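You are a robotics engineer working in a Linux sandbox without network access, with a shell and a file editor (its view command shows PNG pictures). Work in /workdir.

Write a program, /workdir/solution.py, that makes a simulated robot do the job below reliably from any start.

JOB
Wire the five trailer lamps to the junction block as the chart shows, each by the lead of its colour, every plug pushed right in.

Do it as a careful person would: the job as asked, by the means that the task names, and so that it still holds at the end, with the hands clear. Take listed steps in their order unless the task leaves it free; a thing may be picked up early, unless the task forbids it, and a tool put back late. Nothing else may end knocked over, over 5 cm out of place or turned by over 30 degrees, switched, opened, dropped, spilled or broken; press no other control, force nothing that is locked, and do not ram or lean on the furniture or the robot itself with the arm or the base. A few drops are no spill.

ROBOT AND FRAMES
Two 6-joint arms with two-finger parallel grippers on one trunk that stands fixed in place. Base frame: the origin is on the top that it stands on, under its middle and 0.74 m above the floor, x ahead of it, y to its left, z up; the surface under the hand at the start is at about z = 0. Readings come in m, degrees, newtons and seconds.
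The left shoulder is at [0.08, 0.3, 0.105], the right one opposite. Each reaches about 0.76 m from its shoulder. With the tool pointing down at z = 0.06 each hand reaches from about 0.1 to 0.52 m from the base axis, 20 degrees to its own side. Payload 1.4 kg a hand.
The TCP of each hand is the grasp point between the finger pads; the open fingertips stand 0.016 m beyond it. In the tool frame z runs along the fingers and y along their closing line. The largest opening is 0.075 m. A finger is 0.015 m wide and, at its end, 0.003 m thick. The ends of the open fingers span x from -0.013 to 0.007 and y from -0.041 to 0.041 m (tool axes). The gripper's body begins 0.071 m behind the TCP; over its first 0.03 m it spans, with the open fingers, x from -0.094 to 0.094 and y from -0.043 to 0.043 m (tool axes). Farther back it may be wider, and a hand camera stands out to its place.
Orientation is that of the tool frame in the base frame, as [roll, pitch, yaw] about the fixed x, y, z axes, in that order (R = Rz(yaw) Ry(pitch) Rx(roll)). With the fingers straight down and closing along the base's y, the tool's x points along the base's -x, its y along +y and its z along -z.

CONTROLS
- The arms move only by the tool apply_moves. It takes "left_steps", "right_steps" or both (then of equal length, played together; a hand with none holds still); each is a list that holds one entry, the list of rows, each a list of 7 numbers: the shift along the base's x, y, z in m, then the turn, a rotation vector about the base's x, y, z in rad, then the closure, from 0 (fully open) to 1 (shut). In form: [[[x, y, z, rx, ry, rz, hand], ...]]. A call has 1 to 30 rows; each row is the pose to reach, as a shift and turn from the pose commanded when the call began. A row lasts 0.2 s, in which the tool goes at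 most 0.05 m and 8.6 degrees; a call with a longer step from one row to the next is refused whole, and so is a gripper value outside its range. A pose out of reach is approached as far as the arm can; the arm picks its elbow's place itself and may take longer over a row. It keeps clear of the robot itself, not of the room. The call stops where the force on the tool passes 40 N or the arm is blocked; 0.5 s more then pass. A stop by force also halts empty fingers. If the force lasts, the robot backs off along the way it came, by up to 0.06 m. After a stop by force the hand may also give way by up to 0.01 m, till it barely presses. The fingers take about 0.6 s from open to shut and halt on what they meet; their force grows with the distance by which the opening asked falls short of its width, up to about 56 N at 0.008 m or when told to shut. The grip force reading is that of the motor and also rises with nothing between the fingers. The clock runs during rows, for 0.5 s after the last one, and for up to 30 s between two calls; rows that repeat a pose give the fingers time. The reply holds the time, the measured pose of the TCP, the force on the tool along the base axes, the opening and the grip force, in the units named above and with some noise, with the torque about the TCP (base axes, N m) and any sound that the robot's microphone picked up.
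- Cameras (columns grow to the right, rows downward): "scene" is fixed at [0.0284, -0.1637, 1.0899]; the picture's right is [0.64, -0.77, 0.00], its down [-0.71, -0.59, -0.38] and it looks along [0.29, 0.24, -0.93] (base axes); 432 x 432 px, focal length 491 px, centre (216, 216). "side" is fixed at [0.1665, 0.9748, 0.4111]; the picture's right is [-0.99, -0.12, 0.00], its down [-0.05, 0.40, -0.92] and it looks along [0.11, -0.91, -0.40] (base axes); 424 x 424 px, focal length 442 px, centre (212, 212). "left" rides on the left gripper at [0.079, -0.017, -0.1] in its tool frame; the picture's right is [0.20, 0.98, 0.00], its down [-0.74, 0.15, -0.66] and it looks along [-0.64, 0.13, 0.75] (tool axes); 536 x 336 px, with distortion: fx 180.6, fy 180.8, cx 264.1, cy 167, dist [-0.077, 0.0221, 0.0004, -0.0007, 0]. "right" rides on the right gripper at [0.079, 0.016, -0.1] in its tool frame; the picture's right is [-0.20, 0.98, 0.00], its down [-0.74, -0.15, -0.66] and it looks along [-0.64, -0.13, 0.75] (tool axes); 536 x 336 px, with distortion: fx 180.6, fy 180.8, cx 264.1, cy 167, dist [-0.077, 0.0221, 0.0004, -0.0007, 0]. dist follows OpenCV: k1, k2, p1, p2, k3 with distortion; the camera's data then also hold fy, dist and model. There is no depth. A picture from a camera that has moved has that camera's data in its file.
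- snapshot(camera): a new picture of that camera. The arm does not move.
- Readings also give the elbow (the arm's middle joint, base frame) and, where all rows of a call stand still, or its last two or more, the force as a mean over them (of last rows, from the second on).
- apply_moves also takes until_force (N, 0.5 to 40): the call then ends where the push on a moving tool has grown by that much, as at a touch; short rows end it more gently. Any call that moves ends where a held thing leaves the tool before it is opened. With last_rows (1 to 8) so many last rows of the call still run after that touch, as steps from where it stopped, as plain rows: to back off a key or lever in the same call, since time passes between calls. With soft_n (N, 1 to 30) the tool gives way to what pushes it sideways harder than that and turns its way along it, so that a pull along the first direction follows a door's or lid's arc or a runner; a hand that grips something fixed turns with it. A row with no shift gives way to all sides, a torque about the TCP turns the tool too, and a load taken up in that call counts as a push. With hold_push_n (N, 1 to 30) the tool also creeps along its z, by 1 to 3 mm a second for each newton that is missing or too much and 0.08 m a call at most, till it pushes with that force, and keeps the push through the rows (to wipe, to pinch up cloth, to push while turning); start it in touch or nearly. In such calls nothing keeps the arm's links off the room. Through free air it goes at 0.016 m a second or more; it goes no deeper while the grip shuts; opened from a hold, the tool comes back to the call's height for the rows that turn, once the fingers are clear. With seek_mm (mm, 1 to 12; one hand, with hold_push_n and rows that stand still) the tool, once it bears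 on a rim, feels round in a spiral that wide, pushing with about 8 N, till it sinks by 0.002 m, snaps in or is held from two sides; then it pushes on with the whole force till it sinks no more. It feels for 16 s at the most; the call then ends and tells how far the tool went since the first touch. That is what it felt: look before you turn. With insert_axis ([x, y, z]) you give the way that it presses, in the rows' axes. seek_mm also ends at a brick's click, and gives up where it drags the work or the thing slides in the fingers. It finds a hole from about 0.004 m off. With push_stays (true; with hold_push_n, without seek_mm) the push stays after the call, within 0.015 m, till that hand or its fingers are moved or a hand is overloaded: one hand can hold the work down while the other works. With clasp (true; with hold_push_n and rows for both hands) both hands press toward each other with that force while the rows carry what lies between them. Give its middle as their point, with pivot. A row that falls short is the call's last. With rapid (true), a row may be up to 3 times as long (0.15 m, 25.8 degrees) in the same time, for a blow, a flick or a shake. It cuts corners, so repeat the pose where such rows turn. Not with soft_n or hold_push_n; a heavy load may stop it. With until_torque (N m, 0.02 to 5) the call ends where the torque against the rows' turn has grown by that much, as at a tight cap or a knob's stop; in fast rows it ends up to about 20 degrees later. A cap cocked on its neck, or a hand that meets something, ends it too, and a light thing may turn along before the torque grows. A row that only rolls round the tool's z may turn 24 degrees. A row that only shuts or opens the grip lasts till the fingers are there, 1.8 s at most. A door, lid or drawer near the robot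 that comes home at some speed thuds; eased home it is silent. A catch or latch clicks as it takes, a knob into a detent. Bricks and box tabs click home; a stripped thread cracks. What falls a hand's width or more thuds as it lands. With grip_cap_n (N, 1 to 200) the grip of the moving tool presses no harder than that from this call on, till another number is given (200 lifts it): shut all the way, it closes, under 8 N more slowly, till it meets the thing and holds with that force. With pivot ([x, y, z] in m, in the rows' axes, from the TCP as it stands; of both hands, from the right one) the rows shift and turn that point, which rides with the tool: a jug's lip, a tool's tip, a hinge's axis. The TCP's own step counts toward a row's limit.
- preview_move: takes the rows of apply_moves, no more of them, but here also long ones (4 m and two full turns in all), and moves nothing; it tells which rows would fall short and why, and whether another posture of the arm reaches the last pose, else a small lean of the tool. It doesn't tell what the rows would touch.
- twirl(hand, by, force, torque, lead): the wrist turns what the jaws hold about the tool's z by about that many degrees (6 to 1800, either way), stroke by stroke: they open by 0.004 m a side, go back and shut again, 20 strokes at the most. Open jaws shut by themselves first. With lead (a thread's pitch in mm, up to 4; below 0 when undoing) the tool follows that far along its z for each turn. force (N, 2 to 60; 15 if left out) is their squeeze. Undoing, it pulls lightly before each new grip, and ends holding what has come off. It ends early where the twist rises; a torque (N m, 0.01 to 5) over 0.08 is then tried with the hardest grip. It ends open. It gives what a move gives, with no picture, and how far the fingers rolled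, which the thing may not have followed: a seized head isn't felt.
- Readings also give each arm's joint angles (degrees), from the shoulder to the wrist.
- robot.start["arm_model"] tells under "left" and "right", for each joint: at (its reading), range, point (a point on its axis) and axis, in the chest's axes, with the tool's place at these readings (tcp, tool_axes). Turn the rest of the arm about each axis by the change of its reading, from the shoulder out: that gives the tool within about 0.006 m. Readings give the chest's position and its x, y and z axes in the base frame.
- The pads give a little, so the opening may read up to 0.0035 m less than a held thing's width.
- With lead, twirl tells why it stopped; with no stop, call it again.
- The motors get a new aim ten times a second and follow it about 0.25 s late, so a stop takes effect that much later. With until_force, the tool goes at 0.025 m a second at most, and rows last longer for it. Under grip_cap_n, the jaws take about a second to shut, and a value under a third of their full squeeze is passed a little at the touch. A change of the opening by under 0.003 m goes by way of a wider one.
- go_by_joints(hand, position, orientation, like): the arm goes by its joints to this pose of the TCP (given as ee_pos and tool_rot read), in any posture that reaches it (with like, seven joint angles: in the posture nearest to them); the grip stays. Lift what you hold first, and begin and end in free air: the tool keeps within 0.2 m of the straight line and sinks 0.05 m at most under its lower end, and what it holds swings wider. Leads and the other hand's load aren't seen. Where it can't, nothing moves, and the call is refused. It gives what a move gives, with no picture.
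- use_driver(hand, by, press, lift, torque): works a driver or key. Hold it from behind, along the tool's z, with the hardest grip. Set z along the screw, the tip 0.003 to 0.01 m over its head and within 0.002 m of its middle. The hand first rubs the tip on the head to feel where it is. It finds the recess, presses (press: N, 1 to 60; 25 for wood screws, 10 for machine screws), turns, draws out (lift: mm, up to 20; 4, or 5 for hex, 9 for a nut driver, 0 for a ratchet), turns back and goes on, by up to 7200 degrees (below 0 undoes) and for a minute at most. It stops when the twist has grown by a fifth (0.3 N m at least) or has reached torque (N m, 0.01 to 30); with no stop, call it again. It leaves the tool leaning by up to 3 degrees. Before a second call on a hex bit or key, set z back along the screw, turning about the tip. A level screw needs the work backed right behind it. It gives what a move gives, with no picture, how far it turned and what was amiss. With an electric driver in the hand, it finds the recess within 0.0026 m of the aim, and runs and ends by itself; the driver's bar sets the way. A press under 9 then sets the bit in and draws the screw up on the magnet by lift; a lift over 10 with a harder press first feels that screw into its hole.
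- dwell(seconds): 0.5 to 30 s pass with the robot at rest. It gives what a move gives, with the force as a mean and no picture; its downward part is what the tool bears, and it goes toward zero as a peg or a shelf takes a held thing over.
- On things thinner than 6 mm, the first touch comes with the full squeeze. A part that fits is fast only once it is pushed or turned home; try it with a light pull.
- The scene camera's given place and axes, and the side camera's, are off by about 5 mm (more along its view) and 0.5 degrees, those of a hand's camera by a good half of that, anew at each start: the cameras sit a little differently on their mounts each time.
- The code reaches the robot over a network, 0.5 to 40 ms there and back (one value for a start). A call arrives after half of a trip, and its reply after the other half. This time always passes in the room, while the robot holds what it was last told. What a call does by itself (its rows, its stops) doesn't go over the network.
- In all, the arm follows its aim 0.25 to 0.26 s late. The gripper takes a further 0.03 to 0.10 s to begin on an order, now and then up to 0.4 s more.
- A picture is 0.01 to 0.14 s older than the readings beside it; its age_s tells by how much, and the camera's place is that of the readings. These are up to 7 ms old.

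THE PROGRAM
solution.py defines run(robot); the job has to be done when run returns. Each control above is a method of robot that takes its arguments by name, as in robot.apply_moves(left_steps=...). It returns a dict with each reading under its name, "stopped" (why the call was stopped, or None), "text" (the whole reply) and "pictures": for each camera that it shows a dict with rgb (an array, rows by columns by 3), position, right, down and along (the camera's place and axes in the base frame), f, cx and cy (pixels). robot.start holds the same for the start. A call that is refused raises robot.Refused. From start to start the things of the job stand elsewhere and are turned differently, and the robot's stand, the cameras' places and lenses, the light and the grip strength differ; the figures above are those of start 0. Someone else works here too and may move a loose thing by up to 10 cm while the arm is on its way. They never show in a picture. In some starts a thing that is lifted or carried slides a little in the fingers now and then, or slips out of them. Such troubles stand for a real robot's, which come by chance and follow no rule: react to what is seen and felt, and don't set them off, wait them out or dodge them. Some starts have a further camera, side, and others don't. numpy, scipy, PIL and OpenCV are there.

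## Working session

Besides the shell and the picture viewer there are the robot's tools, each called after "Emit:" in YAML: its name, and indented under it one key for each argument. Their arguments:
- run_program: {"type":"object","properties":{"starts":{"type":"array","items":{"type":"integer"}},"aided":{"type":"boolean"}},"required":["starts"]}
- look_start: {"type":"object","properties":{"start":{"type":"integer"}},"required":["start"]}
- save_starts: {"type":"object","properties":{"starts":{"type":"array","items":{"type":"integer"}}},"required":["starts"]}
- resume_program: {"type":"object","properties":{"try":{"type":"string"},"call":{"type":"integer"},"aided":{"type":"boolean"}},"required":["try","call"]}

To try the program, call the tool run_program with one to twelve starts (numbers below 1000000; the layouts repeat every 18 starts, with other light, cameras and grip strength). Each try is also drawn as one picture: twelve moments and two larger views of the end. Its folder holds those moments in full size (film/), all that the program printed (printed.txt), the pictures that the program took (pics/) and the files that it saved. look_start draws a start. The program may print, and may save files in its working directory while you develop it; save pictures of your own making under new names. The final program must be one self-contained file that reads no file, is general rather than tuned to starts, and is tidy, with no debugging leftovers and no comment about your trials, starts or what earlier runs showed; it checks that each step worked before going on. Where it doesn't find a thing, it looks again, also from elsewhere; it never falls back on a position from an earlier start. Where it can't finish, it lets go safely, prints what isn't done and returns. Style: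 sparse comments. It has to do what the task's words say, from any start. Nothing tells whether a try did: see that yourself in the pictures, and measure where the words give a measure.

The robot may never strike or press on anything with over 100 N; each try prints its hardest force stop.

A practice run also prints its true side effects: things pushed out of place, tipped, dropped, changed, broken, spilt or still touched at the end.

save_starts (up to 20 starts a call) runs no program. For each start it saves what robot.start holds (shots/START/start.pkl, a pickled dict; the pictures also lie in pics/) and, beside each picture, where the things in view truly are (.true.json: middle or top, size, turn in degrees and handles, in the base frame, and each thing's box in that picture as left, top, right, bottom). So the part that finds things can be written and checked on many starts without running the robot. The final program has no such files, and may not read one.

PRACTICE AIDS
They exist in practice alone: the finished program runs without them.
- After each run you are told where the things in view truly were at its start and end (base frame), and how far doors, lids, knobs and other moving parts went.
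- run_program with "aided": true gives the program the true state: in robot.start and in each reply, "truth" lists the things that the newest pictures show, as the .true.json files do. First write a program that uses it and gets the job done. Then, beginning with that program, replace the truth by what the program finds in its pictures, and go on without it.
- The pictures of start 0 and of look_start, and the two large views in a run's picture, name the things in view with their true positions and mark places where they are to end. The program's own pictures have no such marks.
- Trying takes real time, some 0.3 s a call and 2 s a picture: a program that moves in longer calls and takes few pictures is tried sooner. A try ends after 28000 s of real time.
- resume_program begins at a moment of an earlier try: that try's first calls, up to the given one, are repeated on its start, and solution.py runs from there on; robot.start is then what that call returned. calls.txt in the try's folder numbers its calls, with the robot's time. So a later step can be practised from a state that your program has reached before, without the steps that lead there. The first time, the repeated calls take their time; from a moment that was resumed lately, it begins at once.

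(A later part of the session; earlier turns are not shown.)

```bash
cd /workdir; cat src/e_arm.py src/f_cell.py
```

```text
SIDE = {"left": 1, "right": -1}
UPPER_ARM, FOREARM = 0.264, 0.2522
LIMITS = np.array([(-125, -70, 0, -74.25, -80, -118), (125, 110, 150, 101.75, 80, 118)])
# N m for each radian that a joint is held off its aim, from the shoulder to the wrist.
STIFFNESS = (300, 300, 300, 12, 12, 12)
# Balls (x, y, z, radius) that fill a finger, y from its pad, and the rest of the hand.
FINGER_BALLS = np.array([(0.005, 0.001, 0.014, 0.002), (-0.004, 0.001, 0.014, 0.002), (-0.017, 0.001, -0.002, 0.002),
                         (0.005, 0.003, -0.002, 0.002), (-0.027, 0.002, -0.018, 0.003), (0.003, 0.005, -0.018, 0.004),
                         (-0.036, 0.005, -0.032, 0.006), (0.001, 0.008, -0.032, 0.007), (-0.003, 0.011, -0.047, 0.011),
                         (-0.035, 0.011, -0.05, 0.011), (-0.072, 0.01, -0.058, 0.018)])
HAND_BALLS = np.array([(-0.055, 0, -0.09, 0.042), (-0.005, 0, -0.09, 0.035), (0.045, 0, -0.11, 0.02),
                       (0.085, 0, -0.107, 0.027), (-0.044, 0, -0.15, 0.042)])


def shoulder_of(hand):
    return np.array([0.06, 0.3 * SIDE[hand], 0.105])


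class Posture:
    """The joints of an arm whose tool is at p, R; spare is how many degrees the tightest of them has left."""

    def __init__(self, hand, p, R):
        self.p, self.R = p, R
        base = shoulder_of(hand)
        centre = p - 0.044 * R[:, 0] - 0.1662 * R[:, 2]
        out = unit((centre - base) * [1, 1, 0])
        across = np.array([-out[1], out[0], 0.0])
        sideways = R[:, 2] @ across
        link = unit(R[:, 2] - sideways * across)
        wrist, shoulder = centre - 0.074 * link, base + 0.02 * out
        r, h = (wrist - shoulder) @ out, wrist[2] - shoulder[2]
        cosine = (r * r + h * h - UPPER_ARM ** 2 - FOREARM ** 2) / (2 * UPPER_ARM * FOREARM)
        bend = np.arccos(np.clip(cosine, -1, 1))
        rise = np.arctan2(r, h) - np.arctan2(FOREARM * np.sin(bend), UPPER_ARM + FOREARM * np.cos(bend))
        pitch = np.arctan2(link @ out, link[2]) % (2 * np.pi) - rise - bend
        pivot = link[2] * out - (link @ out) * Z
        twist = np.arctan2(-(R[:, 1] @ pivot), R[:, 0] @ pivot)
        self.joints = np.array([np.arctan2(out[1], out[0]), rise, bend, pitch, np.arcsin(sideways), twist])
        degrees = np.degrees(self.joints)
        self.spare = min((degrees - LIMITS[0]).min(), (LIMITS[1] - degrees).min(), (0.95 - cosine) * 100)
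        elbow = shoulder + UPPER_ARM * (np.sin(rise) * out + np.cos(rise) * Z)
        self.points = np.array([base, shoulder, elbow, wrist, centre, centre])
        self.axes = np.array([Z, across, across, across, pivot, R[:, 2]])

    @staticmethod
    def pose(hand, joints):
        yaw, rise, bend, pitch, sideways, twist = joints
        out = toward(np.degrees(yaw))
        upper, fore, link, pivot = (np.sin(a) * out + np.cos(a) * Z for a in np.cumsum([rise, bend, pitch, np.pi / 2]))
        z = np.cos(sideways) * link + np.sin(sideways) * np.cross(Z, out)
        x = np.cos(twist) * pivot + np.sin(twist) * np.cross(z, pivot)
        centre = shoulder_of(hand) + 0.02 * out + UPPER_ARM * upper + FOREARM * fore + 0.074 * link
        return centre + 0.044 * x + 0.1662 * z, np.c_[x, np.cross(z, x), z]

    def strained(self, force, at):
        """The pose to command, so that the soft joints press with this force while the tool stays put."""
        p, R = self.p, self.R
        for point, axis, stiffness in reversed(list(zip(self.points, self.axes, STIFFNESS))):
            give = turn(axis * (axis @ np.cross(at - point, force)) / stiffness)
            p, R = point + give @ (p - point), give @ R
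        return p, R

    def hand_balls(self, opening):
        finger = FINGER_BALLS + [0, opening / 2, 0, 0]
        balls = np.r_[finger, finger * [1, -1, 1, 1], HAND_BALLS]
        return np.c_[self.p + balls[:, :3] @ self.R.T, balls[:, 3]]

    def link_balls(self):
        """Balls that fill the links; the first nine are the shoulder and the upper arm."""
        shoulder, elbow, wrist, centre = self.points[1:5]
        cheeks = shoulder + np.outer((-0.016, 0.016), self.axes[1])
        line = np.r_[cheeks, np.linspace(shoulder, elbow, 7), np.linspace(elbow, wrist, 7)[1:], [centre]]
        return np.c_[line, np.r_[0.036, 0.036, np.full(6, 0.0415), 0.055, 0.06, 0.055, np.full(3, 0.042), 0.055, 0.055]]


def straight(stations, step):
    """Poses along straight lines through these stations, without the first."""
    poses = []
    for (p, R), (goal, final) in zip(stations, stations[1:]):
        vec = turn_of(final @ R.T)
        count = int(max(np.linalg.norm(goal - p) / step, np.linalg.norm(vec) / 0.11)) + 1
        poses += [(p + share * (goal - p), turn(share * vec) @ R) for share in np.arange(1, count + 1) / count]
    return poses


def swing(hand, stations, step):
    """Poses through these stations with every joint turning evenly, without the first."""
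    joints = [Posture(hand, *station).joints for station in stations]
    poses = []
    for start, end in zip(joints, joints[1:]):
        probe = [Posture.pose(hand, q) for q in np.linspace(start, end, 9)]
        rate = max(max(np.linalg.norm(b[0] - a[0]) / step, np.linalg.norm(turn_of(b[1] @ a[1].T)) / 0.125)
                   for a, b in zip(probe, probe[1:]))
        poses += [Posture.pose(hand, q) for q in np.linspace(start, end, int(8 * rate) + 2)[1:]]
    return poses


def finger_outline(width):
    """Points on the outline of the open fingers as the hand's camera sees it, and a point inside for each."""
    z = np.r_[np.arange(0.010, -0.015, -0.003), -0.018, -0.022, -0.026]
    flare, thick = (np.interp(-z, -FINGER[:, 0], FINGER[:, k]) for k in (1, 2))
    ridge, flank = np.c_[0 * z + 0.007, width / 2 + thick, z], np.c_[flare, 0 * z + width / 2, z]
    tip = np.tile([0.0062, width / 2 + 0.0013, 0.0142], (3, 1))
    points = np.r_[ridge, flank, tip]
    along = np.r_[np.gradient(ridge, axis=0), np.gradient(flank, axis=0), 0 * tip + Y]
    inner = np.r_[flank, ridge, tip - [0.004, 0, 0.008]]
    return [np.r_[a, a * [1, -1, 1]] for a in (points, unit(along), inner)]


class Arm:
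    """One arm: its readings, its camera and its moves."""

    def __init__(self, robot, name):
        self.robot, self.name, self.heard, self.popped = robot, name, "", False
        self.take(robot.start)
        self.aim, self.opening = (self.p, self.R), self.width
        view = View(robot.start["pictures"][name])
        self.eye = (view.p - self.p) @ self.R, self.R.T @ view.R
        self.mount = np.zeros(3)
        self.fixes = []
        # Where the far end of the held lead is plugged in, and how far from there the hand may go.
        self.tether = None

    def take(self, reply):
        self.p = np.array(reply[self.name + "_ee_pos"], float)
        self.R = Rotation.from_euler("xyz", reply[self.name + "_tool_rot"], degrees=True).as_matrix()
        self.width, self.force = reply[self.name + "_width"], np.array(reply[self.name + "_ft_force"], float)
        sound = str(reply.get("heard") or "")
        self.heard += sound
        self.popped |= "pop" in sound

    def look(self):
        view = View(self.robot.snapshot(camera=self.name)["pictures"][self.name])
        self.R = view.R @ self.eye[1].T
        self.p = view.p - self.R @ self.eye[0]
        view.p = view.p + self.R @ self.mount
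        view.hide_gripper(self.p, self.R, self.width)
        return view

    def pose_in(self, view):
        """The tool's pose that goes with this view's camera pose."""
        R = view.R @ self.eye[1].T
        return view.p - R @ (self.eye[0] + self.mount), R

    def calibrate(self, views):
        """Finds how the camera sits on its mount, from the outline of the fully open fingers."""
        points, along, inner = finger_outline(0.075)

        def shown(spots, x):
            return views[0].project(spots, self.eye[0] + 0.003 * x, self.eye[1])

        brightest = np.max([view.grey for view in views], 0)
        x = np.zeros(3)
        for reach in (7, 4, 2, 2):
            uv = shown(points, x)
            normal = unit(shown(points + 0.0005 * along, x) - uv)[:, ::-1] * [1, -1]
            normal *= np.sign(np.sum(normal * (uv - shown(inner, x)), 1))[:, None]
            pixels, drop, _ = views[0].edges([-brightest], uv, normal, reach)
            sure = ramp(drop, 0.04, 0.15) / 0.4
            x = solve(lambda x: (np.sum((shown(points, x) - pixels) * normal, 1) * sure, x), x, [0.01] * 3, 4, reach)
        dbg("mount", self.name, 3 * x, np.median(np.abs(np.sum((shown(points, x) - pixels) * normal, 1))), int((sure > 1).sum()))
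        self.mount = 0.003 * x

    def fix(self, p):
        """Shift and tilt from the read pose to the true one, as last measured nearest to p."""
        if not self.fixes:
            return np.zeros(3), np.eye(3)
        return min(reversed(self.fixes), key=lambda f: max(np.linalg.norm(f[0] - p), 0.04))[1:]

    def as_read(self, p, R):
        shift, tilt = self.fix(p)
        return p - shift, tilt.T @ R

    def play(self, poses, opening=None):
        """Commands these poses, a row each. Tells whether they all ran."""
        self.opening = self.opening if opening is None else opening
        closure = float(np.clip(1 - self.opening / 0.075, 0, 1))
        while poses:
            turns = [turn_of(R @ self.aim[1].T) for _, R in poses[:30]]
            count = next((n for n, vec in enumerate(turns) if n and np.linalg.norm(vec) > 1.9), len(turns))
            rows = [[*map(float, p - self.aim[0]), *map(float, vec), closure] for (p, _), vec in zip(poses[:count], turns)]
            try:
                reply = self.robot.apply_moves(**{self.name + "_steps": [rows]})
            except self.robot.Refused:
                dbg("REFUSED")
                return False
            self.take(reply)
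            if reply["stopped"] or "out of reach" in reply["text"]:
                self.aim = self.p, self.R
                return False
            self.aim, poses = poses[count - 1], poses[count:]
        return True

    def go(self, *stations, step=0.04, opening=None, settle=0):
        """Moves in straight lines through these stations, making up for the joints' present lag."""
        lag, turned = self.aim[0] - self.p, self.aim[1] @ self.R.T
        if np.linalg.norm(lag) < 0.014:
            stations = [(p + lag, turned @ R) for p, R in stations]
        poses = straight([self.aim, *stations], step)
        return self.play(poses + poses[-1:] * settle, opening)

    def shift(self, by, **options):
        return self.go((self.p + by, self.R), **options)

    def grip(self, opening):
        return self.play([self.aim] * 2, opening)

    def ease(self):
        """Takes the strain off a tool that bears on something."""
        self.play(straight([self.aim, (self.p, self.R)], 0.02))

    def touch_down(self, p, R, doubt):
        """Lowers the hand toward p, which may be off by doubt in height, until the fingertips rest on the table."""
        self.go((p + (doubt + 0.003) * Z, R), step=0.008)
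        lag, free = self.aim[0] - self.p, min(self.force[2], 3)
        for height in np.arange(doubt - 0.002, -0.024, -0.004):
            ran = self.play(straight([self.aim, (p + lag + height * Z, self.aim[1])], 0.003))
            short = self.p[2] - p[2] - height
            if not ran or short > 0.0033 or short > 0.001 and self.force[2] > free + 7:
                break
        dbg("touch", height * 1e3, (self.p - p) * 1e3)
        if self.force[2] > 5:
            self.play([(self.aim[0] + min((self.force[2] - 3) / 4000, 0.005) * Z, self.aim[1])])

    def slide(self, shifts, axis):
        """Steps through these shifts from the present pose until the tool is held up along axis."""
        start, aim = self.p, self.aim
        for shift in shifts:
            before = self.p
            if not self.play(straight([self.aim, (aim[0] + shift, aim[1])], 0.003)):
                break
            if (start + shift - self.p) @ axis > 0.0035 and (self.p - before) @ axis < 0.0015:
                break

    def push(self, axis, at, shares):
        """Presses along axis through that point, with rising shares of the full force, until something snaps."""
        posture = Posture(self.name, self.p + 0.003 * axis + 0.0008 * Z, self.R)
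        # The arm counts as blocked once it trails its command by 0.1 m.
        full = min(22, 20 * 0.094 / np.linalg.norm(posture.strained(20 * axis, at)[0] - posture.p))
        reached = 0
        for force in full * np.array(shares):
            poses = [posture.strained(f * axis, at) for f in np.linspace(reached, force, 3 + int((force - reached) / 4))[1:]]
            ran, reached = self.play(poses + poses[-1:]), force
            dbg("push", force, "moved", (self.p - posture.p) * 1e3, np.degrees(turn_of(self.R @ posture.R.T)), self.heard)
            if not ran or "snap" in self.heard or -self.force @ axis > 29:
                break
        if ran:
            self.play([posture.strained(f * axis, at) for f in np.linspace(reached, 0, 6)[1:]])
        dbg("relaxed", (self.p - posture.p) * 1e3)
        self.ease()


def box_gap(balls, boxes):
    outside = np.maximum(boxes[:, 0] - balls[:, None, :3], balls[:, None, :3] - boxes[:, 1])
    return (np.linalg.norm(np.maximum(outside, 0), axis=2) + np.minimum(outside.max(2), 0) - balls[:, 3:]).min()


def ball_gap(a, b):
    return (np.linalg.norm(a[:, None, :3] - b[:, :3], axis=2) - a[:, 3:] - b[:, 3]).min()


class Cell:
    """What the arms must keep clear of, and the ways round it."""

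    STAND = np.array([((-0.05, -0.05, -1), (0.05, 0.05, 0.09)), ((-0.02, -0.02, -1), (0.02, 0.02, 2))]
                     + [((0.025, y - 0.1, -1), (0.097, y + 0.1, 0.02)) for y in (-0.3, 0.3)]
                     + [((0.02, y - 0.042, -1), (0.105, y + 0.042, 0.14)) for y in (-0.3, 0.3)])
    BOARD = ([((0, SOCKETS[name] - width / 2, -1), (depth, SOCKETS[name] + width / 2, height))
              for name, width, depth, height, _ in HOUSINGS]
             + [((0.13, -0.4, -1), (0.4, 0.3, 0.28)), ((-2, -2, -1), (2, -0.68, 2))])

    def __init__(self, board, arms):
        self.board, self.arms = board, arms

    def fixed_gap(self, balls):
        plugs = [((-0.06, SOCKETS[name] - 0.008, 0.024), (0, SOCKETS[name] + 0.008, 0.042)) for name in self.board.filled]
        local = np.c_[self.board.local(balls[:, :3]), balls[:, 3]]
        return min(box_gap(local, np.array(self.BOARD + plugs)), box_gap(balls, self.STAND))

    def balls(self, hand):
        arm = self.arms[hand]
        posture = Posture(hand, arm.p, arm.R)
        return np.r_[posture.hand_balls(arm.opening), posture.link_balls()]

    def margins(self, hand, p, R, opening=0.024):
        """Degrees that the joints have left at this pose, and the gap to the nearest thing."""
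        posture = Posture(hand, p, R)
        if posture.spare < -6:
            return posture.spare, -1.0
        own, links = posture.hand_balls(opening), posture.link_balls()
        if opening == 0:
            own = np.r_[posture.hand_balls(2 * RADIUS), [(*(p + R @ (PAD + HOLD * attitude(0, LEAN)[0])), 0.012)]]
        moving = np.r_[own, links[6:]]
        other = self.balls(HANDS[1 - HANDS.index(hand)])
        return posture.spare, min(self.fixed_gap(moving), ball_gap(own, links[:9]), ball_gap(moving, other) - 0.01)

    def possible(self, hand, p, R, opening=0.024):
        """Whether the arm reaches this pose without meeting the robot's own body."""
        posture = Posture(hand, p, R)
        own = posture.hand_balls(opening)
        return posture.spare > 1 and min(box_gap(own, self.STAND), ball_gap(own, posture.link_balls()[:9])) > 0

    def strain(self, hand, p, R, opening=0.024):
        """How tight this pose is: 0 with room to spare, infinite if it can't be had."""
        spare, gap = self.margins(hand, p, R, opening)
        return np.inf if spare < 3 or gap < 0.001 else float(ramp(spare, 14, 3) + 1.5 * ramp(gap, 0.014, 0.001))

    def screen(self, view):
        """Marks where the arms, the post and the plugs that are home hide the table."""
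        balls = [Posture(hand, arm.p, arm.R).link_balls() for hand, arm in self.arms.items()] + [[(0, 0, 0.02, 0.065)]]
        balls += [[(*self.board.world([-back, SOCKETS[name], SOCKET_Z]), 0.012) for back in (0.005, 0.018, 0.031)]
                  for name in self.board.filled]
        for ball in np.concatenate(balls):
            view.hide_ball(ball[:3], ball[3])
        return view

    def on_bench(self, spot, colour):
        x, y, _ = self.board.local(spot)
        return x < (-0.014 if colour == "white" else 0.03) and -0.66 < y < 0.64 and spot[0] > 0.05

    def above(self, hand, p, R, height, opening=0.024, least=0.001):
        """The highest pose straight over this one, up to that height, that the arm can have."""
        while p[2] < height - 0.005:
            higher = p + min(0.015, height - p[2]) * Z
            spare, gap = self.margins(hand, higher, R, opening)
            if spare < 2 or gap < least:
                break
            p = higher
        return p, R

    def route(self, arm, goal, opening, step):
        """Poses that lead up, across and down to the goal, or None."""
        hand, base = arm.name, shoulder_of(arm.name) * [1, 1, 0]
        ends = [self.margins(hand, *pose, opening) for pose in (arm.aim, goal)]
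        if not self.possible(hand, *goal, max(opening, 2 * RADIUS)):
            return None
        least = min(0.004, *(gap - 0.002 for _, gap in ends))
        tightest = min(0.5, ends[0][0] - 0.5)
        up, over = (self.above(hand, *pose, 0.115 if pose[0][2] < 0.095 else 0, opening, least) for pose in (arm.aim, goal))
        twists = [Posture(hand, *pose).joints[5] for pose in (up, over)]

        def easy(share, twist):
            out = ((1 - share) * up[0] + share * over[0] - base) * [1, 1, 0]
            yaw = heading(out) - twist * np.degrees(np.interp(share, (0, 1), twists))
            return base + unit(out) * np.clip(np.linalg.norm(out), 0.26, 0.4) + 0.13 * Z, attitude(yaw, 20)

        def clear(p, R):
            spare, gap = self.margins(hand, p, R, opening)
            floor = min(0.095, *(end[2] + 0.3 * apart(p, end) for end in (up[0], over[0]))) - 0.012
            return spare > tightest and gap > least and p[2] > floor

        def overreach(poses):
            if arm.tether is None:
                return 0
            anchor, slack = arm.tether
            return max(apart(p, anchor) for p, _ in poses) - max(slack, apart(up[0], anchor), apart(over[0], anchor))

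        ways = []
        for twist, shares in ((1, ()), (0.8, (0.5,)), (0.8, (0.15, 0.85)), (0, (0.5,)), (0, (0, 1)), (0, (0, 0.5, 1))):
            across = swing(hand, [up, *(easy(share, twist) for share in shares), over], step)
            if all(clear(*pose) for pose in across):
                ways.append(across)
                if overreach(across) < 0.01:
                    break
        if not ways:
            return None
        return straight([arm.aim, up], step) + min(ways, key=overreach) + straight([over, goal], 0.03)
```

```bash
cd /workdir; cat src/g_plan.py src/h_chart.py
```

```text
class Grasp:
    """A way to take a lead, so far behind its plug's front, and where to bring it."""

    def __init__(self, hand, plug, behind, point, axis, flip=0, lean=LEAN, roll=0):
        self.hand, self.plug, self.behind, self.axis = hand, plug, behind, axis
        self.flip, self.lean, self.roll = flip, lean, roll
        self.on_plug = behind < BARREL
        self.radius = RADIUS if self.on_plug else LEAD_RADIUS
        self.point = point * [1, 1, 0] + self.radius * Z
        self.cost, self.socket, self.entry, self.rest = 0.0, None, 0, None

    def pose(self, point=None, axis=None, opening=0.02):
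        """The tool's pose with its pads at this point of the lead and its tips on the table."""
        point, axis = (self.point, self.axis) if point is None else (point, axis)
        R = attitude(heading(axis) + self.flip, self.lean, self.roll)
        return point - (R @ PAD) * [1, 1, 0] + (tip_depth(R, opening) - self.radius) * Z, R

    def fits(self, width):
        """Whether fingers shut to this width hold the one thing that they should."""
        return 0.0108 < width < 0.0136 if self.on_plug else 0.001 < width < 0.006

    def adapt(self, cell, point, axis, lean):
        """Leans the hand as asked if it can, and rolls it as need be to reach the lead where it has turned out to lie."""
        rolls = sorted(self.roll + np.arange(-12, 13, 4), key=lambda roll: abs(roll - self.roll))
        for self.lean, self.roll in itertools.product((lean, self.lean), rolls):
            p, R = self.pose(point, axis)
            if abs(self.roll) < 23 and all(cell.possible(self.hand, p + up * Z, R) for up in (-0.004, 0.036)):
                return True
        return False


class Planner:
    """Chooses which plug to take next, with which hand, and where to lay it if it must be taken anew."""

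    def __init__(self, cell):
        self.cell, self.board = cell, cell.board
        self.entries = {(hand, name): self.entry(hand, name) for hand in HANDS for name in SOCKETS}
        self.setbacks, self.crowded, self.misses = [], [], []

    def note(self, grasp, point=None, weight=1):
        self.setbacks.append((grasp.plug.colour, grasp.hand, grasp.point if point is None else point, weight))

    def failures(self, colour, hand, point):
        return sum(weight if h == hand else 0.4 for c, h, p, weight in self.setbacks if c == colour and apart(p, point) < 0.02)

    def hemmed_in(self, plug):
        return any(colour == plug.colour and apart(point, plug.at(HOLD)) < 0.02 for colour, point in self.crowded)

    def tether(self, grasp):
        """Where the lead's other plug is home, and how far from there the gripped point may go; or None."""
        for name, colour in self.board.filled.items():
            if colour == grasp.plug.colour:
                return self.board.socket(name), LEAD_LENGTH - grasp.behind - 0.055
        return None

    def entry(self, hand, name):
        """Cost and roll of the easiest way for that hand to push a plug into that socket."""
        options = []
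        for roll in (0, 10, -10, 20, -20, 28, -28):
            R = attitude(self.board.yaw, LEAN, roll)
            p = self.board.socket(name) - HOLD * self.board.R[:, 0] - R @ PAD
            posture = Posture(hand, p, R)
            pressed = Posture(hand, *posture.strained(24 * self.board.R[:, 0], self.board.socket(name)))
            spare = min(posture.spare, pressed.spare, Posture(hand, p + [-0.04, 0, 0.06], R).spare)
            options.append((np.inf if spare < 5 else abs(roll) / 30 + ramp(spare, 20, 5), roll))
        return min(options)

    def hover(self, grasp):
        """Where the hand first looks at the lead: well over it, and drawn back from the board."""
        p, R = grasp.pose()
        back = p - 0.012 * ramp(self.board.local(p)[0], -0.07, -0.04) * self.board.R[:, 0]
        return max((self.cell.above(grasp.hand, q, R, p[2] + 0.08, 0.03) for q in (back, p)), key=lambda pose: round(pose[0][2], 3))

    def rate(self, grasp, point=None, axis=None):
        p, R = grasp.pose(point, axis)
        if Posture(grasp.hand, p + 0.062 * Z, R).spare < 2.5 or not self.cell.possible(grasp.hand, p + 0.05 * Z, R, 0.03):
            return np.inf
        return self.cell.strain(grasp.hand, p, R) + abs(grasp.roll) / 30

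    def direct(self, plug, name):
        """The best grasp from which this plug can go straight into that socket, or None."""
        best = None
        for hand in HANDS:
            extra, entry = self.entries[hand, name]
            extra += 0.8 * self.misses.count((hand, name))
            for roll in (0, 9, -9, 17, -17):
                if extra + abs(roll) / 30 >= (best.cost if best else np.inf):
                    break
                grasp = Grasp(hand, plug, HOLD, plug.at(HOLD), plug.axis, roll=roll)
                grasp.cost = extra + self.rate(grasp) + 2 * self.failures(plug.colour, hand, grasp.point)
                if grasp.cost < (best.cost if best else np.inf):
                    grasp.socket, grasp.entry, best = name, entry, grasp
        return best

    def handles(self, plug, line, bench):
        """Grasps by which this plug, or the lead behind it, can be moved; the best first."""
        spots = []
        if plug.view:
            free = room(plug.view, plug.colour, plug.at(HOLD), plug.axis, RADIUS)
            spots.append((HOLD, plug.at(HOLD), plug.axis, ramp(free, 0.012, 0.008).sum() * 0.6 + 1.5 * self.hemmed_in(plug)))
        free, shows = bench.clearance(plug.colour, line), bench.shows(plug.colour, line)
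        spots += [(BOOT + 0.005 * k, line[k], unit(line[k - 4] - line[k + 4]), 1 + 1.5 * ramp(free[k], 0.02, 0.004))
                  for k in range(5, min(len(line) - 4, 72), 4) if shows[k - 2:k + 3].min() > 0.4]
        grasps = []
        for (behind, point, axis, cost), hand, flip in itertools.product(spots, HANDS, (0, 180)):
            # Near a plug that is home its lead hangs in the air, and a pull on it draws the plug out.
            for name, colour in self.board.filled.items():
                if behind > HOLD and apart(point, self.board.socket(name)) < 0.12:
                    cost += np.inf if colour == plug.colour else 0.7
            options = [Grasp(hand, plug, behind, point, axis, flip, lean, roll)
                       for lean, roll in ((5, 0), (20, 0), (10, 14), (10, -14))]
            for grasp in options:
                grasp.cost = (cost + 6 * behind + self.rate(grasp) + grasp.lean / 100
                              + 2.5 * self.failures(plug.colour, hand, point))
            grasps.append(min(options, key=lambda g: g.cost))
        return sorted((g for g in grasps if g.cost < np.inf), key=lambda g: g.cost)

    def resting_place(self, grasp, source, name, bench):
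        """Where to bring the gripped point, so that the plug is then easy to take for that socket."""
        plug = grasp.plug
        spots = grid([0.16, -0.5, grasp.radius], 0.02 * Y, 0.02 * X, 52, 14).reshape(-1, 3)
        if grasp.on_plug:
            yaws = np.repeat(np.arange(-100, 101, 20), len(spots))
            ends = spots = np.tile(spots, (11, 1))
            axes = np.c_[np.cos(np.radians(yaws)), np.sin(np.radians(yaws)), 0 * yaws]
            cost = 0.7 * (1 - np.sum(axes * unit(spots - source), 1)) + np.abs(yaws) / 300
        else:
            axes = unit((plug.middle - spots) * [1, 1, 0])
            ends = spots + axes * (grasp.behind - HOLD)
            cost = np.where(apart(spots, plug.middle) > grasp.behind + 0.035, 0.0, np.inf)
        free = bench.clearance(plug.colour, np.stack([ends - 0.01 * axes, ends, ends + 0.02 * axes], 1)).min(1)
        cost += 3 * apart(spots, grasp.point) + 2.5 * ramp(free, 0.035, 0.008) + ramp(free, 0.07, 0.03) / 3
        cost += 2 * ramp(self.board.local(ends)[:, 0], -0.1, -0.05) + 2 * apart(ends, self.board.socket(name))
        cost[(self.board.local(spots)[:, 0] > -0.05) | (apart(ends, plug.at(HOLD)) < 0.03)] = np.inf
        tether = self.tether(grasp)
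        if tether:
            cost[apart(spots, tether[0]) > tether[1]] = np.inf
        found, good = [], 0
        for k in np.argsort(cost)[:500]:
            if cost[k] == np.inf or good > 4:
                break
            strain = self.rate(grasp, spots[k], axes[k])
            if strain > 0.9:
                continue
            ways = (about(Z, a) @ axes[k] for a in (0, 15, -15))
            onward = [self.direct(Plug(plug.colour, ends[k] + HOLD * way, way), name) for way in ways]
            if all(onward):
                good += 1
                found.append((cost[k] + strain + np.mean([g.cost for g in onward]), k))
            elif apart(ends[k], [0.28, 0, 0]) < apart(plug.middle, [0.28, 0, 0]) - 0.05:
                found.append((cost[k] + strain + 4, k))
        if not found:
            return None
        total, k = min(found)
        return spots[k], axes[k], total

    def relay(self, plug, name, bench):
        """The best way to lay this plug somewhere else, or None."""
        line = bench.trace(plug.colour, plug.at(BOOT))
        source = line[min(len(line) - 1, 50)] if len(line) > 12 else plug.at(0.2)
        best = None
        for n, grasp in enumerate(self.handles(plug, line, bench)[:14]):
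            if best and (grasp.cost + 1 > best.cost or n > 5):
                break
            found = self.resting_place(grasp, source, name, bench)
            if found:
                grasp.rest, grasp.cost = found[:2], grasp.cost + found[2]
                best = grasp if best is None or grasp.cost < best.cost else best
        return best

    def choose(self, plugs, open_sockets, views):
        """The next grasp, or None. Plugs near the board go first, before leads are laid over them."""
        options = []
        for plug in plugs:
            names = sorted(open_sockets[plug.colour], key=lambda name: -SOCKETS[name])
            mates = [p for p in plugs if p.colour == plug.colour and p is not plug]
            leftmost = plug.middle[1] > mates[0].middle[1] if mates else plug.axis[1] > 0
            name = names[0 if leftmost else -1]
            order = -8 * self.board.local(plug.middle)[0] + 2 * ramp(plug.score, 0.6, 0.3)
            for other in plugs:
                x, y, _ = self.board.local(other.middle)
                order += (other is not plug) * ramp(x, -0.15, -0.1) * ramp(abs(y - SOCKETS[name]), 0.1, 0.05)
            grasp = plug.view and self.direct(plug, name)
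            if grasp and grasp.cost < 3.5 and not self.hemmed_in(plug):
                tight = room(plug.view, plug.colour, plug.at(HOLD), plug.axis, RADIUS).min()
                options.append((order + 0.5 * grasp.cost + 1.5 * ramp(tight, 0.016, 0.009), plug, name, grasp))
            options.append((order + 2 + 0.5 * sum(c == plug.colour for c, *_ in self.setbacks), plug, name, None))
        dbg("options", " ".join("%s>%s%s:%.1f" % (p.colour[:2], n, "" if g else "(relay)", c) for c, p, n, g in sorted(options, key=lambda o: o[0])[:6]))
        bench = None
        for _, plug, name, grasp in sorted(options, key=lambda option: option[0]):
            if not grasp:
                bench = bench or Bench(views, self.board)
                grasp = self.relay(plug, name, bench)
            if grasp:
                return grasp
        return None


def lettering(text, size):
    """That text as a blurred patch of ink that fills the given width and height."""
    image = np.zeros((60, 400), np.uint8)
    cv2.putText(image, text, (10, 45), cv2.FONT_HERSHEY_SIMPLEX, 1.2, 255, 4)
    left, top, width, height = cv2.boundingRect(image)
    patch = cv2.resize(image[top:top + height, left:left + width].astype(np.float32), size, interpolation=cv2.INTER_AREA)
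    return cv2.GaussianBlur(np.pad(patch, 3), (0, 0), 1.0)


def read_chart(view, board):
    """How clearly this picture shows the chart that leans behind the block, and the sockets that it gives each colour."""
    pixel, up = 0.0013, about(Y, 29) @ Z
    uv = view.project(board.world(grid([0.12, 0.35, 0] + 0.3 * up, -pixel * Y, -pixel * up, 680, 230)))
    seen = view.visible(uv)
    grey = view.sample(view.grey, uv, cv2.INTER_CUBIC)
    ink = np.where(seen, np.clip(1 - grey / (ndimage.maximum_filter(cv2.blur(grey, (5, 5)), 31) + 1e-3), 0, 1), 0).astype(np.float32)
    shown = {colour: view.sample(view.mask(colour), uv) * seen for colour in COLOURS + ("red", "orange") if colour != "white"}

    def stacked(image, size, pitch):
        mean = cv2.blur(image.astype(np.float32), size)
        return np.array([np.roll(mean, -round(n * pitch), 0) for n in range(5)])

    def column(pitch):
        boxes = stacked(ink * (1 - np.max(list(shown.values()), 0)), (21, 19), pitch) - np.roll(stacked(ink, (21, 3), pitch), round(pitch / 2), 1)
        bars = np.roll(stacked(np.max([shown[colour] for colour in COLOURS if colour in shown], 0), (100, 13), pitch), -round(2.9 * pitch), 2)
        score = (boxes.min(0) + bars.mean(0))[15:round(215 - 4 * pitch), 15:360]
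        return score.max(), pitch, np.array(np.unravel_index(np.argmax(score), score.shape)) + 15

    score, pitch, (top, left) = max((column(pitch) for pitch in np.arange(27, 32.5, 0.75)), key=lambda found: found[0])
    first = round(left + 5.1 * pitch)
    lenses = stacked(shown["red"] + shown["orange"], (15, 19), pitch).mean(0)[top - 9:top + 10, first:first + 30]
    drop, right = np.array(np.unravel_index(np.argmax(lenses), lenses.shape)) + [-9, first]
    rows = np.round(top + pitch * np.arange(5)).astype(int)
    bars = np.array([[shown[colour][row + drop // 2 - 5:row + drop // 2 + 6, left + 25:right - 20].mean() if colour in shown else 0.2
                      for colour in COLOURS] for row in rows])
    lamps, fits = [name for name, *_ in HOUSINGS if not name.isdigit()], np.zeros((5, 5))
    for (n, row), (k, (name, *_, lens)) in itertools.product(enumerate(rows + drop), enumerate(h for h in HOUSINGS if h[0] in lamps)):
        strip = ink[max(row - 14, 0):row + 16, right + 9:right + 128]
        sizes = itertools.product(range(52, 66, 3) if name == "plate" else range(88, 104, 2), (12, 14))
        fits[n, k] = max(cv2.matchTemplate(strip, lettering(name.upper(), size), cv2.TM_CCOEFF_NORMED).max() for size in sizes)
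        fits[n, k] += 0.5 * (shown[lens][row - 5:row + 6, right - 4:right + 5].mean() if lens else 0.3)
    colours, named = (linear_sum_assignment(table, maximize=True)[1] for table in (bars, fits))
    clear = min(score, *(2 * bars[range(5), colours]), *(fits[range(5), named] - 0.4))
    dbg("chart", score, pitch, top, left, drop, right - left, bars[range(5), colours] * 10, fits[range(5), named] * 10)
    keep("chart", fits=fits, bars=bars)
    return clear, {COLOURS[colour]: [str(n + 1), lamps[lamp]] for n, (colour, lamp) in enumerate(zip(colours, named))}
```

```bash
cd /workdir; cat src/j_watch.py
```

```text
PARK = {hand: (np.array([0.2, 0.4 * SIDE[hand], 0.15]), attitude(0, 3)) for hand in HANDS}
# Where along the board each hand stops to look at the sockets.
STOPS = {"left": (0.0, 0.14, 0.28), "right": (-0.08, -0.24, -0.39)}


class Site:
    """Both arms and what they have found out: the board, the chart and the loose plugs."""

    def __init__(self, robot):
        self.robot = robot
        self.arms = {hand: Arm(robot, hand) for hand in HANDS}
        self.board = self.cell = None
        self.scene_fix = np.zeros(3), np.eye(3)
        self.wiring, self.plugs, self.views, self.phantoms = {}, [], [], []

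    def open_sockets(self):
        return {colour: [name for name in names if name not in self.board.filled] for colour, names in self.wiring.items()}

    def travel(self, arm, goal, opening=None, step=0.045):
        poses = self.cell.route(arm, goal, arm.opening if opening is None else opening, step)
        dbg("travel", arm.name, "NO ROUTE" if poses is None else len(poses))
        return poses is not None and arm.play(poses + poses[-1:], opening)

    def rise(self, arm, back):
        """Goes up from the work: drawing back if the arm can, else straight up or outward."""
        top = arm.p[2] + 0.045

        def stations(way):
            return (arm.p + way + 0.008 * Z, arm.R), ((arm.p + 1.5 * way) * [1, 1, 0] + top * Z, arm.R)

        ways = [back, 0 * back]
        if self.board.local(arm.p)[0] < -0.07:
            ways.append(0.012 * unit((arm.p - shoulder_of(arm.name)) * [1, 1, 0]))
        ways.sort(key=lambda way: not all(self.cell.possible(arm.name, *station) for station in stations(way)))
        return any(arm.go(*stations(way), step=0.016, settle=1) for way in ways)

    def withdraw(self, arm):
        """Brings the arm to its parking place, by a detour if there is no clear way."""
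        goal = PARK[arm.name]
        for _ in range(3):
            if np.linalg.norm(arm.p - goal[0]) < 0.02 or self.travel(arm, goal, 0.03):
                return
            dbg("DETOUR")
            self.rise(arm, -0.012 * self.board.R[:, 0])
            if arm.p[2] > 0.11:
                out = (arm.p - shoulder_of(arm.name)) * [1, 1, 0]
                wide = arm.p + unit(out) * max(0.24 - np.linalg.norm(out), 0), arm.R
                if self.travel(arm, goal, 0.03) or arm.go(wide, step=0.025) and arm.play(swing(arm.name, [arm.aim, goal], 0.025), 0.03):
                    return

    def park(self, arm):
        """If a lead holds the parked hand back, it has caught on a finger: the hand returns to shed it."""
        came_from = arm.p, arm.R
        for shake in (25, -25, None):
            self.withdraw(arm)
            if shake is None or np.linalg.norm(arm.aim[0] - arm.p) < 0.012 or np.linalg.norm(arm.force) < 5:
                break
            dbg("HOOKED", (arm.aim[0] - arm.p) * 1e3, arm.force)
            if self.travel(arm, came_from, 0.06, 0.025):
                turned = arm.p + 0.03 * Z, about(Z, shake) @ arm.R
                if self.cell.strain(arm.name, *turned, 0.06) < np.inf:
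                    arm.go(turned, came_from, step=0.02)
        arm.aim = arm.p, arm.R

    def fixed_views(self):
        views = []
        for name in self.robot.start["pictures"]:
            if name not in HANDS:
                view = View(self.robot.snapshot(camera=name)["pictures"][name])
                if name == "scene":
                    view.p, view.R = self.scene_fix[0] + self.scene_fix[1] @ view.p, self.scene_fix[1] @ view.R
                views.append(view)
        return views

    def sight(self, arm, close=False):
        """A picture with its camera set right against the board, and the features that did it."""
        view = arm.look()
        shift, tilt = arm.fix(arm.p)
        view.p, view.R = arm.p + shift + tilt @ (view.p - arm.p), tilt @ view.R
        features = self.board.locate(view, arm.p + shift, close)
        if features:
            p, R = arm.pose_in(view)
            arm.fixes.append((arm.p, p - arm.p, R @ arm.R.T))
        dbg("sight", close, [k if isinstance(k, str) else "_" + k[0] for k in features], arm.fix(arm.p)[0] * 1e3, np.degrees(turn_of(arm.fix(arm.p)[1])))
        return view, features

    def tour(self):
        """Pictures of the sockets from all along the board, each with its features."""
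        sights = []
        for hand, arm in self.arms.items():
            for y in STOPS[hand]:
                for back, height in ((0.07, 0.1), (0.055, 0.115), (0.09, 0.09)):
                    pose = arm.as_read(self.board.world([-back, y, height]), attitude(self.board.yaw, LEAN))
                    if self.travel(arm, pose, 0.05):
                        view, features = self.sight(arm)
                        rings = [name for name in features if name in SOCKETS]
                        if len(rings) >= 3:
                            self.board.learn_labels(view, rings)
                        if len(features) >= 2:
                            sights.append((view, features))
                            break
            self.park(arm)
        return sights

    def recentre(self):
        """Moves the board, and the camera that found it, to where the arms reckon it to be."""
        read, shifts, _ = (np.array(column) for column in zip(*(fix for arm in self.arms.values() for fix in arm.fixes)))
        a, b = (points - points.mean(0) for points in (read + shifts, read))
        twist = np.degrees(np.arctan2(np.cross(a, b)[:, 2].sum(), (a * b)[:, :2].sum() + 0.05))
        R = about(Z, twist)
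        shift = (read.mean(0) - R @ (read + shifts).mean(0)) * [1, 1, 0]
        dbg("recentre", (shift + R @ self.board.origin - self.board.origin) * 1e3, twist)
        self.board.origin, self.board.yaw = shift + R @ self.board.origin, self.board.yaw + twist
        self.scene_fix = shift, R
        for arm in self.arms.values():
            arm.fixes = [(p, shift + R @ (p + off) - p, R @ tilt) for p, off, tilt in arm.fixes]

    def survey(self):
        """Finds the board and reads the chart. Tells whether both were made out."""
        views = [View(picture) for picture in self.robot.start["pictures"].values()]
        for hand, arm in self.arms.items():
            arm.play(swing(hand, [arm.aim, PARK[hand]], 0.045) + [PARK[hand]], 0.075)
            views.append(arm.look())
            arm.calibrate([View(self.robot.start["pictures"][hand]), views[-1]])
        fixed = self.fixed_views()
        self.board = Board.from_lenses(fixed[:1]) or Board.from_lenses(fixed + views)
        if self.board is None:
            return False
        dbg("board", self.board.origin * 1e3, self.board.yaw)
        self.cell = Cell(self.board, self.arms)
        sights = self.tour()
        if not sights:
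            return False
        best = 0.1
        for view in fixed[:1] + [view for view, _ in sights] + views:
            clear, wiring = read_chart(view, self.board)
            if clear > best:
                best, self.wiring = clear, wiring
            if best > 0.33:
                break
        dbg("wiring", best, self.wiring == WIRING)
        self.recentre()
        return bool(self.wiring)

    def glance(self, arms):
        views = self.fixed_views()
        for arm in arms:
            views.append(arm.look())
            self.board.locate(views[-1], arm.p)
        return [self.cell.screen(view) for view in views]

    def overview(self):
        self.views = self.glance(self.arms.values())
        self.gather(self.views)

    def scan(self):
        """Swings each arm over its part of the table, to look there and to clear the fixed cameras' view."""
        views = []
        for hand, arm in self.arms.items():
            for bearing, reach in ((50, 0.2), (-15, 0.2), (-55, 0.19), (-65, 0.3)):
                yaw = bearing * SIDE[hand]
                if self.travel(arm, (shoulder_of(hand) * [1, 1, 0] + reach * toward(yaw) + 0.14 * Z, attitude(yaw, -5)), 0.05):
                    views += self.glance([arm])
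            self.park(arm)
        self.views += views
        self.gather(views)

    def gather(self, views):
        """Keeps the likeliest loose plugs of each colour; near pictures count for more, old finds for less."""
        def doubt(plug):
            refuted = sum(colour == plug.colour and apart(point, plug.at(HOLD)) < 0.02 for colour, point in self.phantoms)
            return 100 * np.linalg.norm(plug.middle - plug.view.p) / plug.view.K[0, 0] - plug.score + 0.3 * refuted

        plugs = []
        for colour, names in self.open_sockets().items():
            if names:
                found = [plug for view in views for plug in find_plugs(view, colour, self.cell.on_bench)]
                found = sorted(found + [plug for plug in self.plugs if plug.colour == colour], key=doubt)
                best = [p for n, p in enumerate(found) if all(apart(p.middle, q.middle) > 0.04 for q in found[:n])]
                plugs += [p for p in best if p.score > 0.3 and doubt(p) < 0.15][:len(names)]
        dbg("plugs", " ".join("%s(%.0f,%.0f|%.0f|%.2f)" % (p.colour[:2], *(p.at(0.0155)[:2] * 1e3), heading(p.axis), p.score) for p in plugs))
        keep("plugs", plugs=[(p.colour, p.front, p.axis, p.score) for p in plugs], origin=self.board.origin, yaw=self.board.yaw, filled=dict(self.board.filled))
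        for plug in plugs:
            plug.score *= 0.8
        self.plugs = plugs

    def stand_ins(self):
        """For each lead whose plug doesn't show, the end of what does."""
        bench, ends = Bench(self.views, self.board), []
        for colour, names in self.open_sockets().items():
            known = [plug.at(BOOT) for plug in self.plugs if plug.colour == colour]
            if len(known) < len(names):
                known += [self.board.world([-0.07, SOCKETS[name], 0]) for name in self.wiring[colour] if name not in names]
                ends.append(bench.loose_end(colour, known[0] if known else None))
        return [end for end in ends if end]

    def gap(self, views, name, colour):
        """How far that plug stands out of the socket: infinite if it isn't there, None if these pictures don't tell."""
        barrel = self.board.world(grid([-0.008, SOCKETS[name] - 0.003, SOCKET_Z + 0.002], -0.004 * X, 0.003 * Y, 5, 3)).reshape(-1, 3)
        gaps = []
        for view in sorted(views, key=lambda view: np.linalg.norm(view.p - barrel[0])):
            uv = view.project(barrel)
            if view.visible(uv).mean() > 0.7 and np.linalg.norm(view.p - barrel[0]) < 0.27:
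                plug = in_socket(view, self.board, name, colour)
                fill = view.sample(view.mask(colour), uv)[view.visible(uv)].mean()
                dbg("gap", name, colour, "dist", np.linalg.norm(view.p - barrel[0]), "fill", float(fill), "score", plug.score, self.board.local(plug.front)[0] * -1e3, "true", truth(colour, plug.middle))
                if fill < 0.12:
                    gaps.append(np.inf)
                elif plug.score > 0.5:
                    gaps.append(-self.board.local(plug.front)[0])
        return min(gaps[:2]) if gaps else None
```

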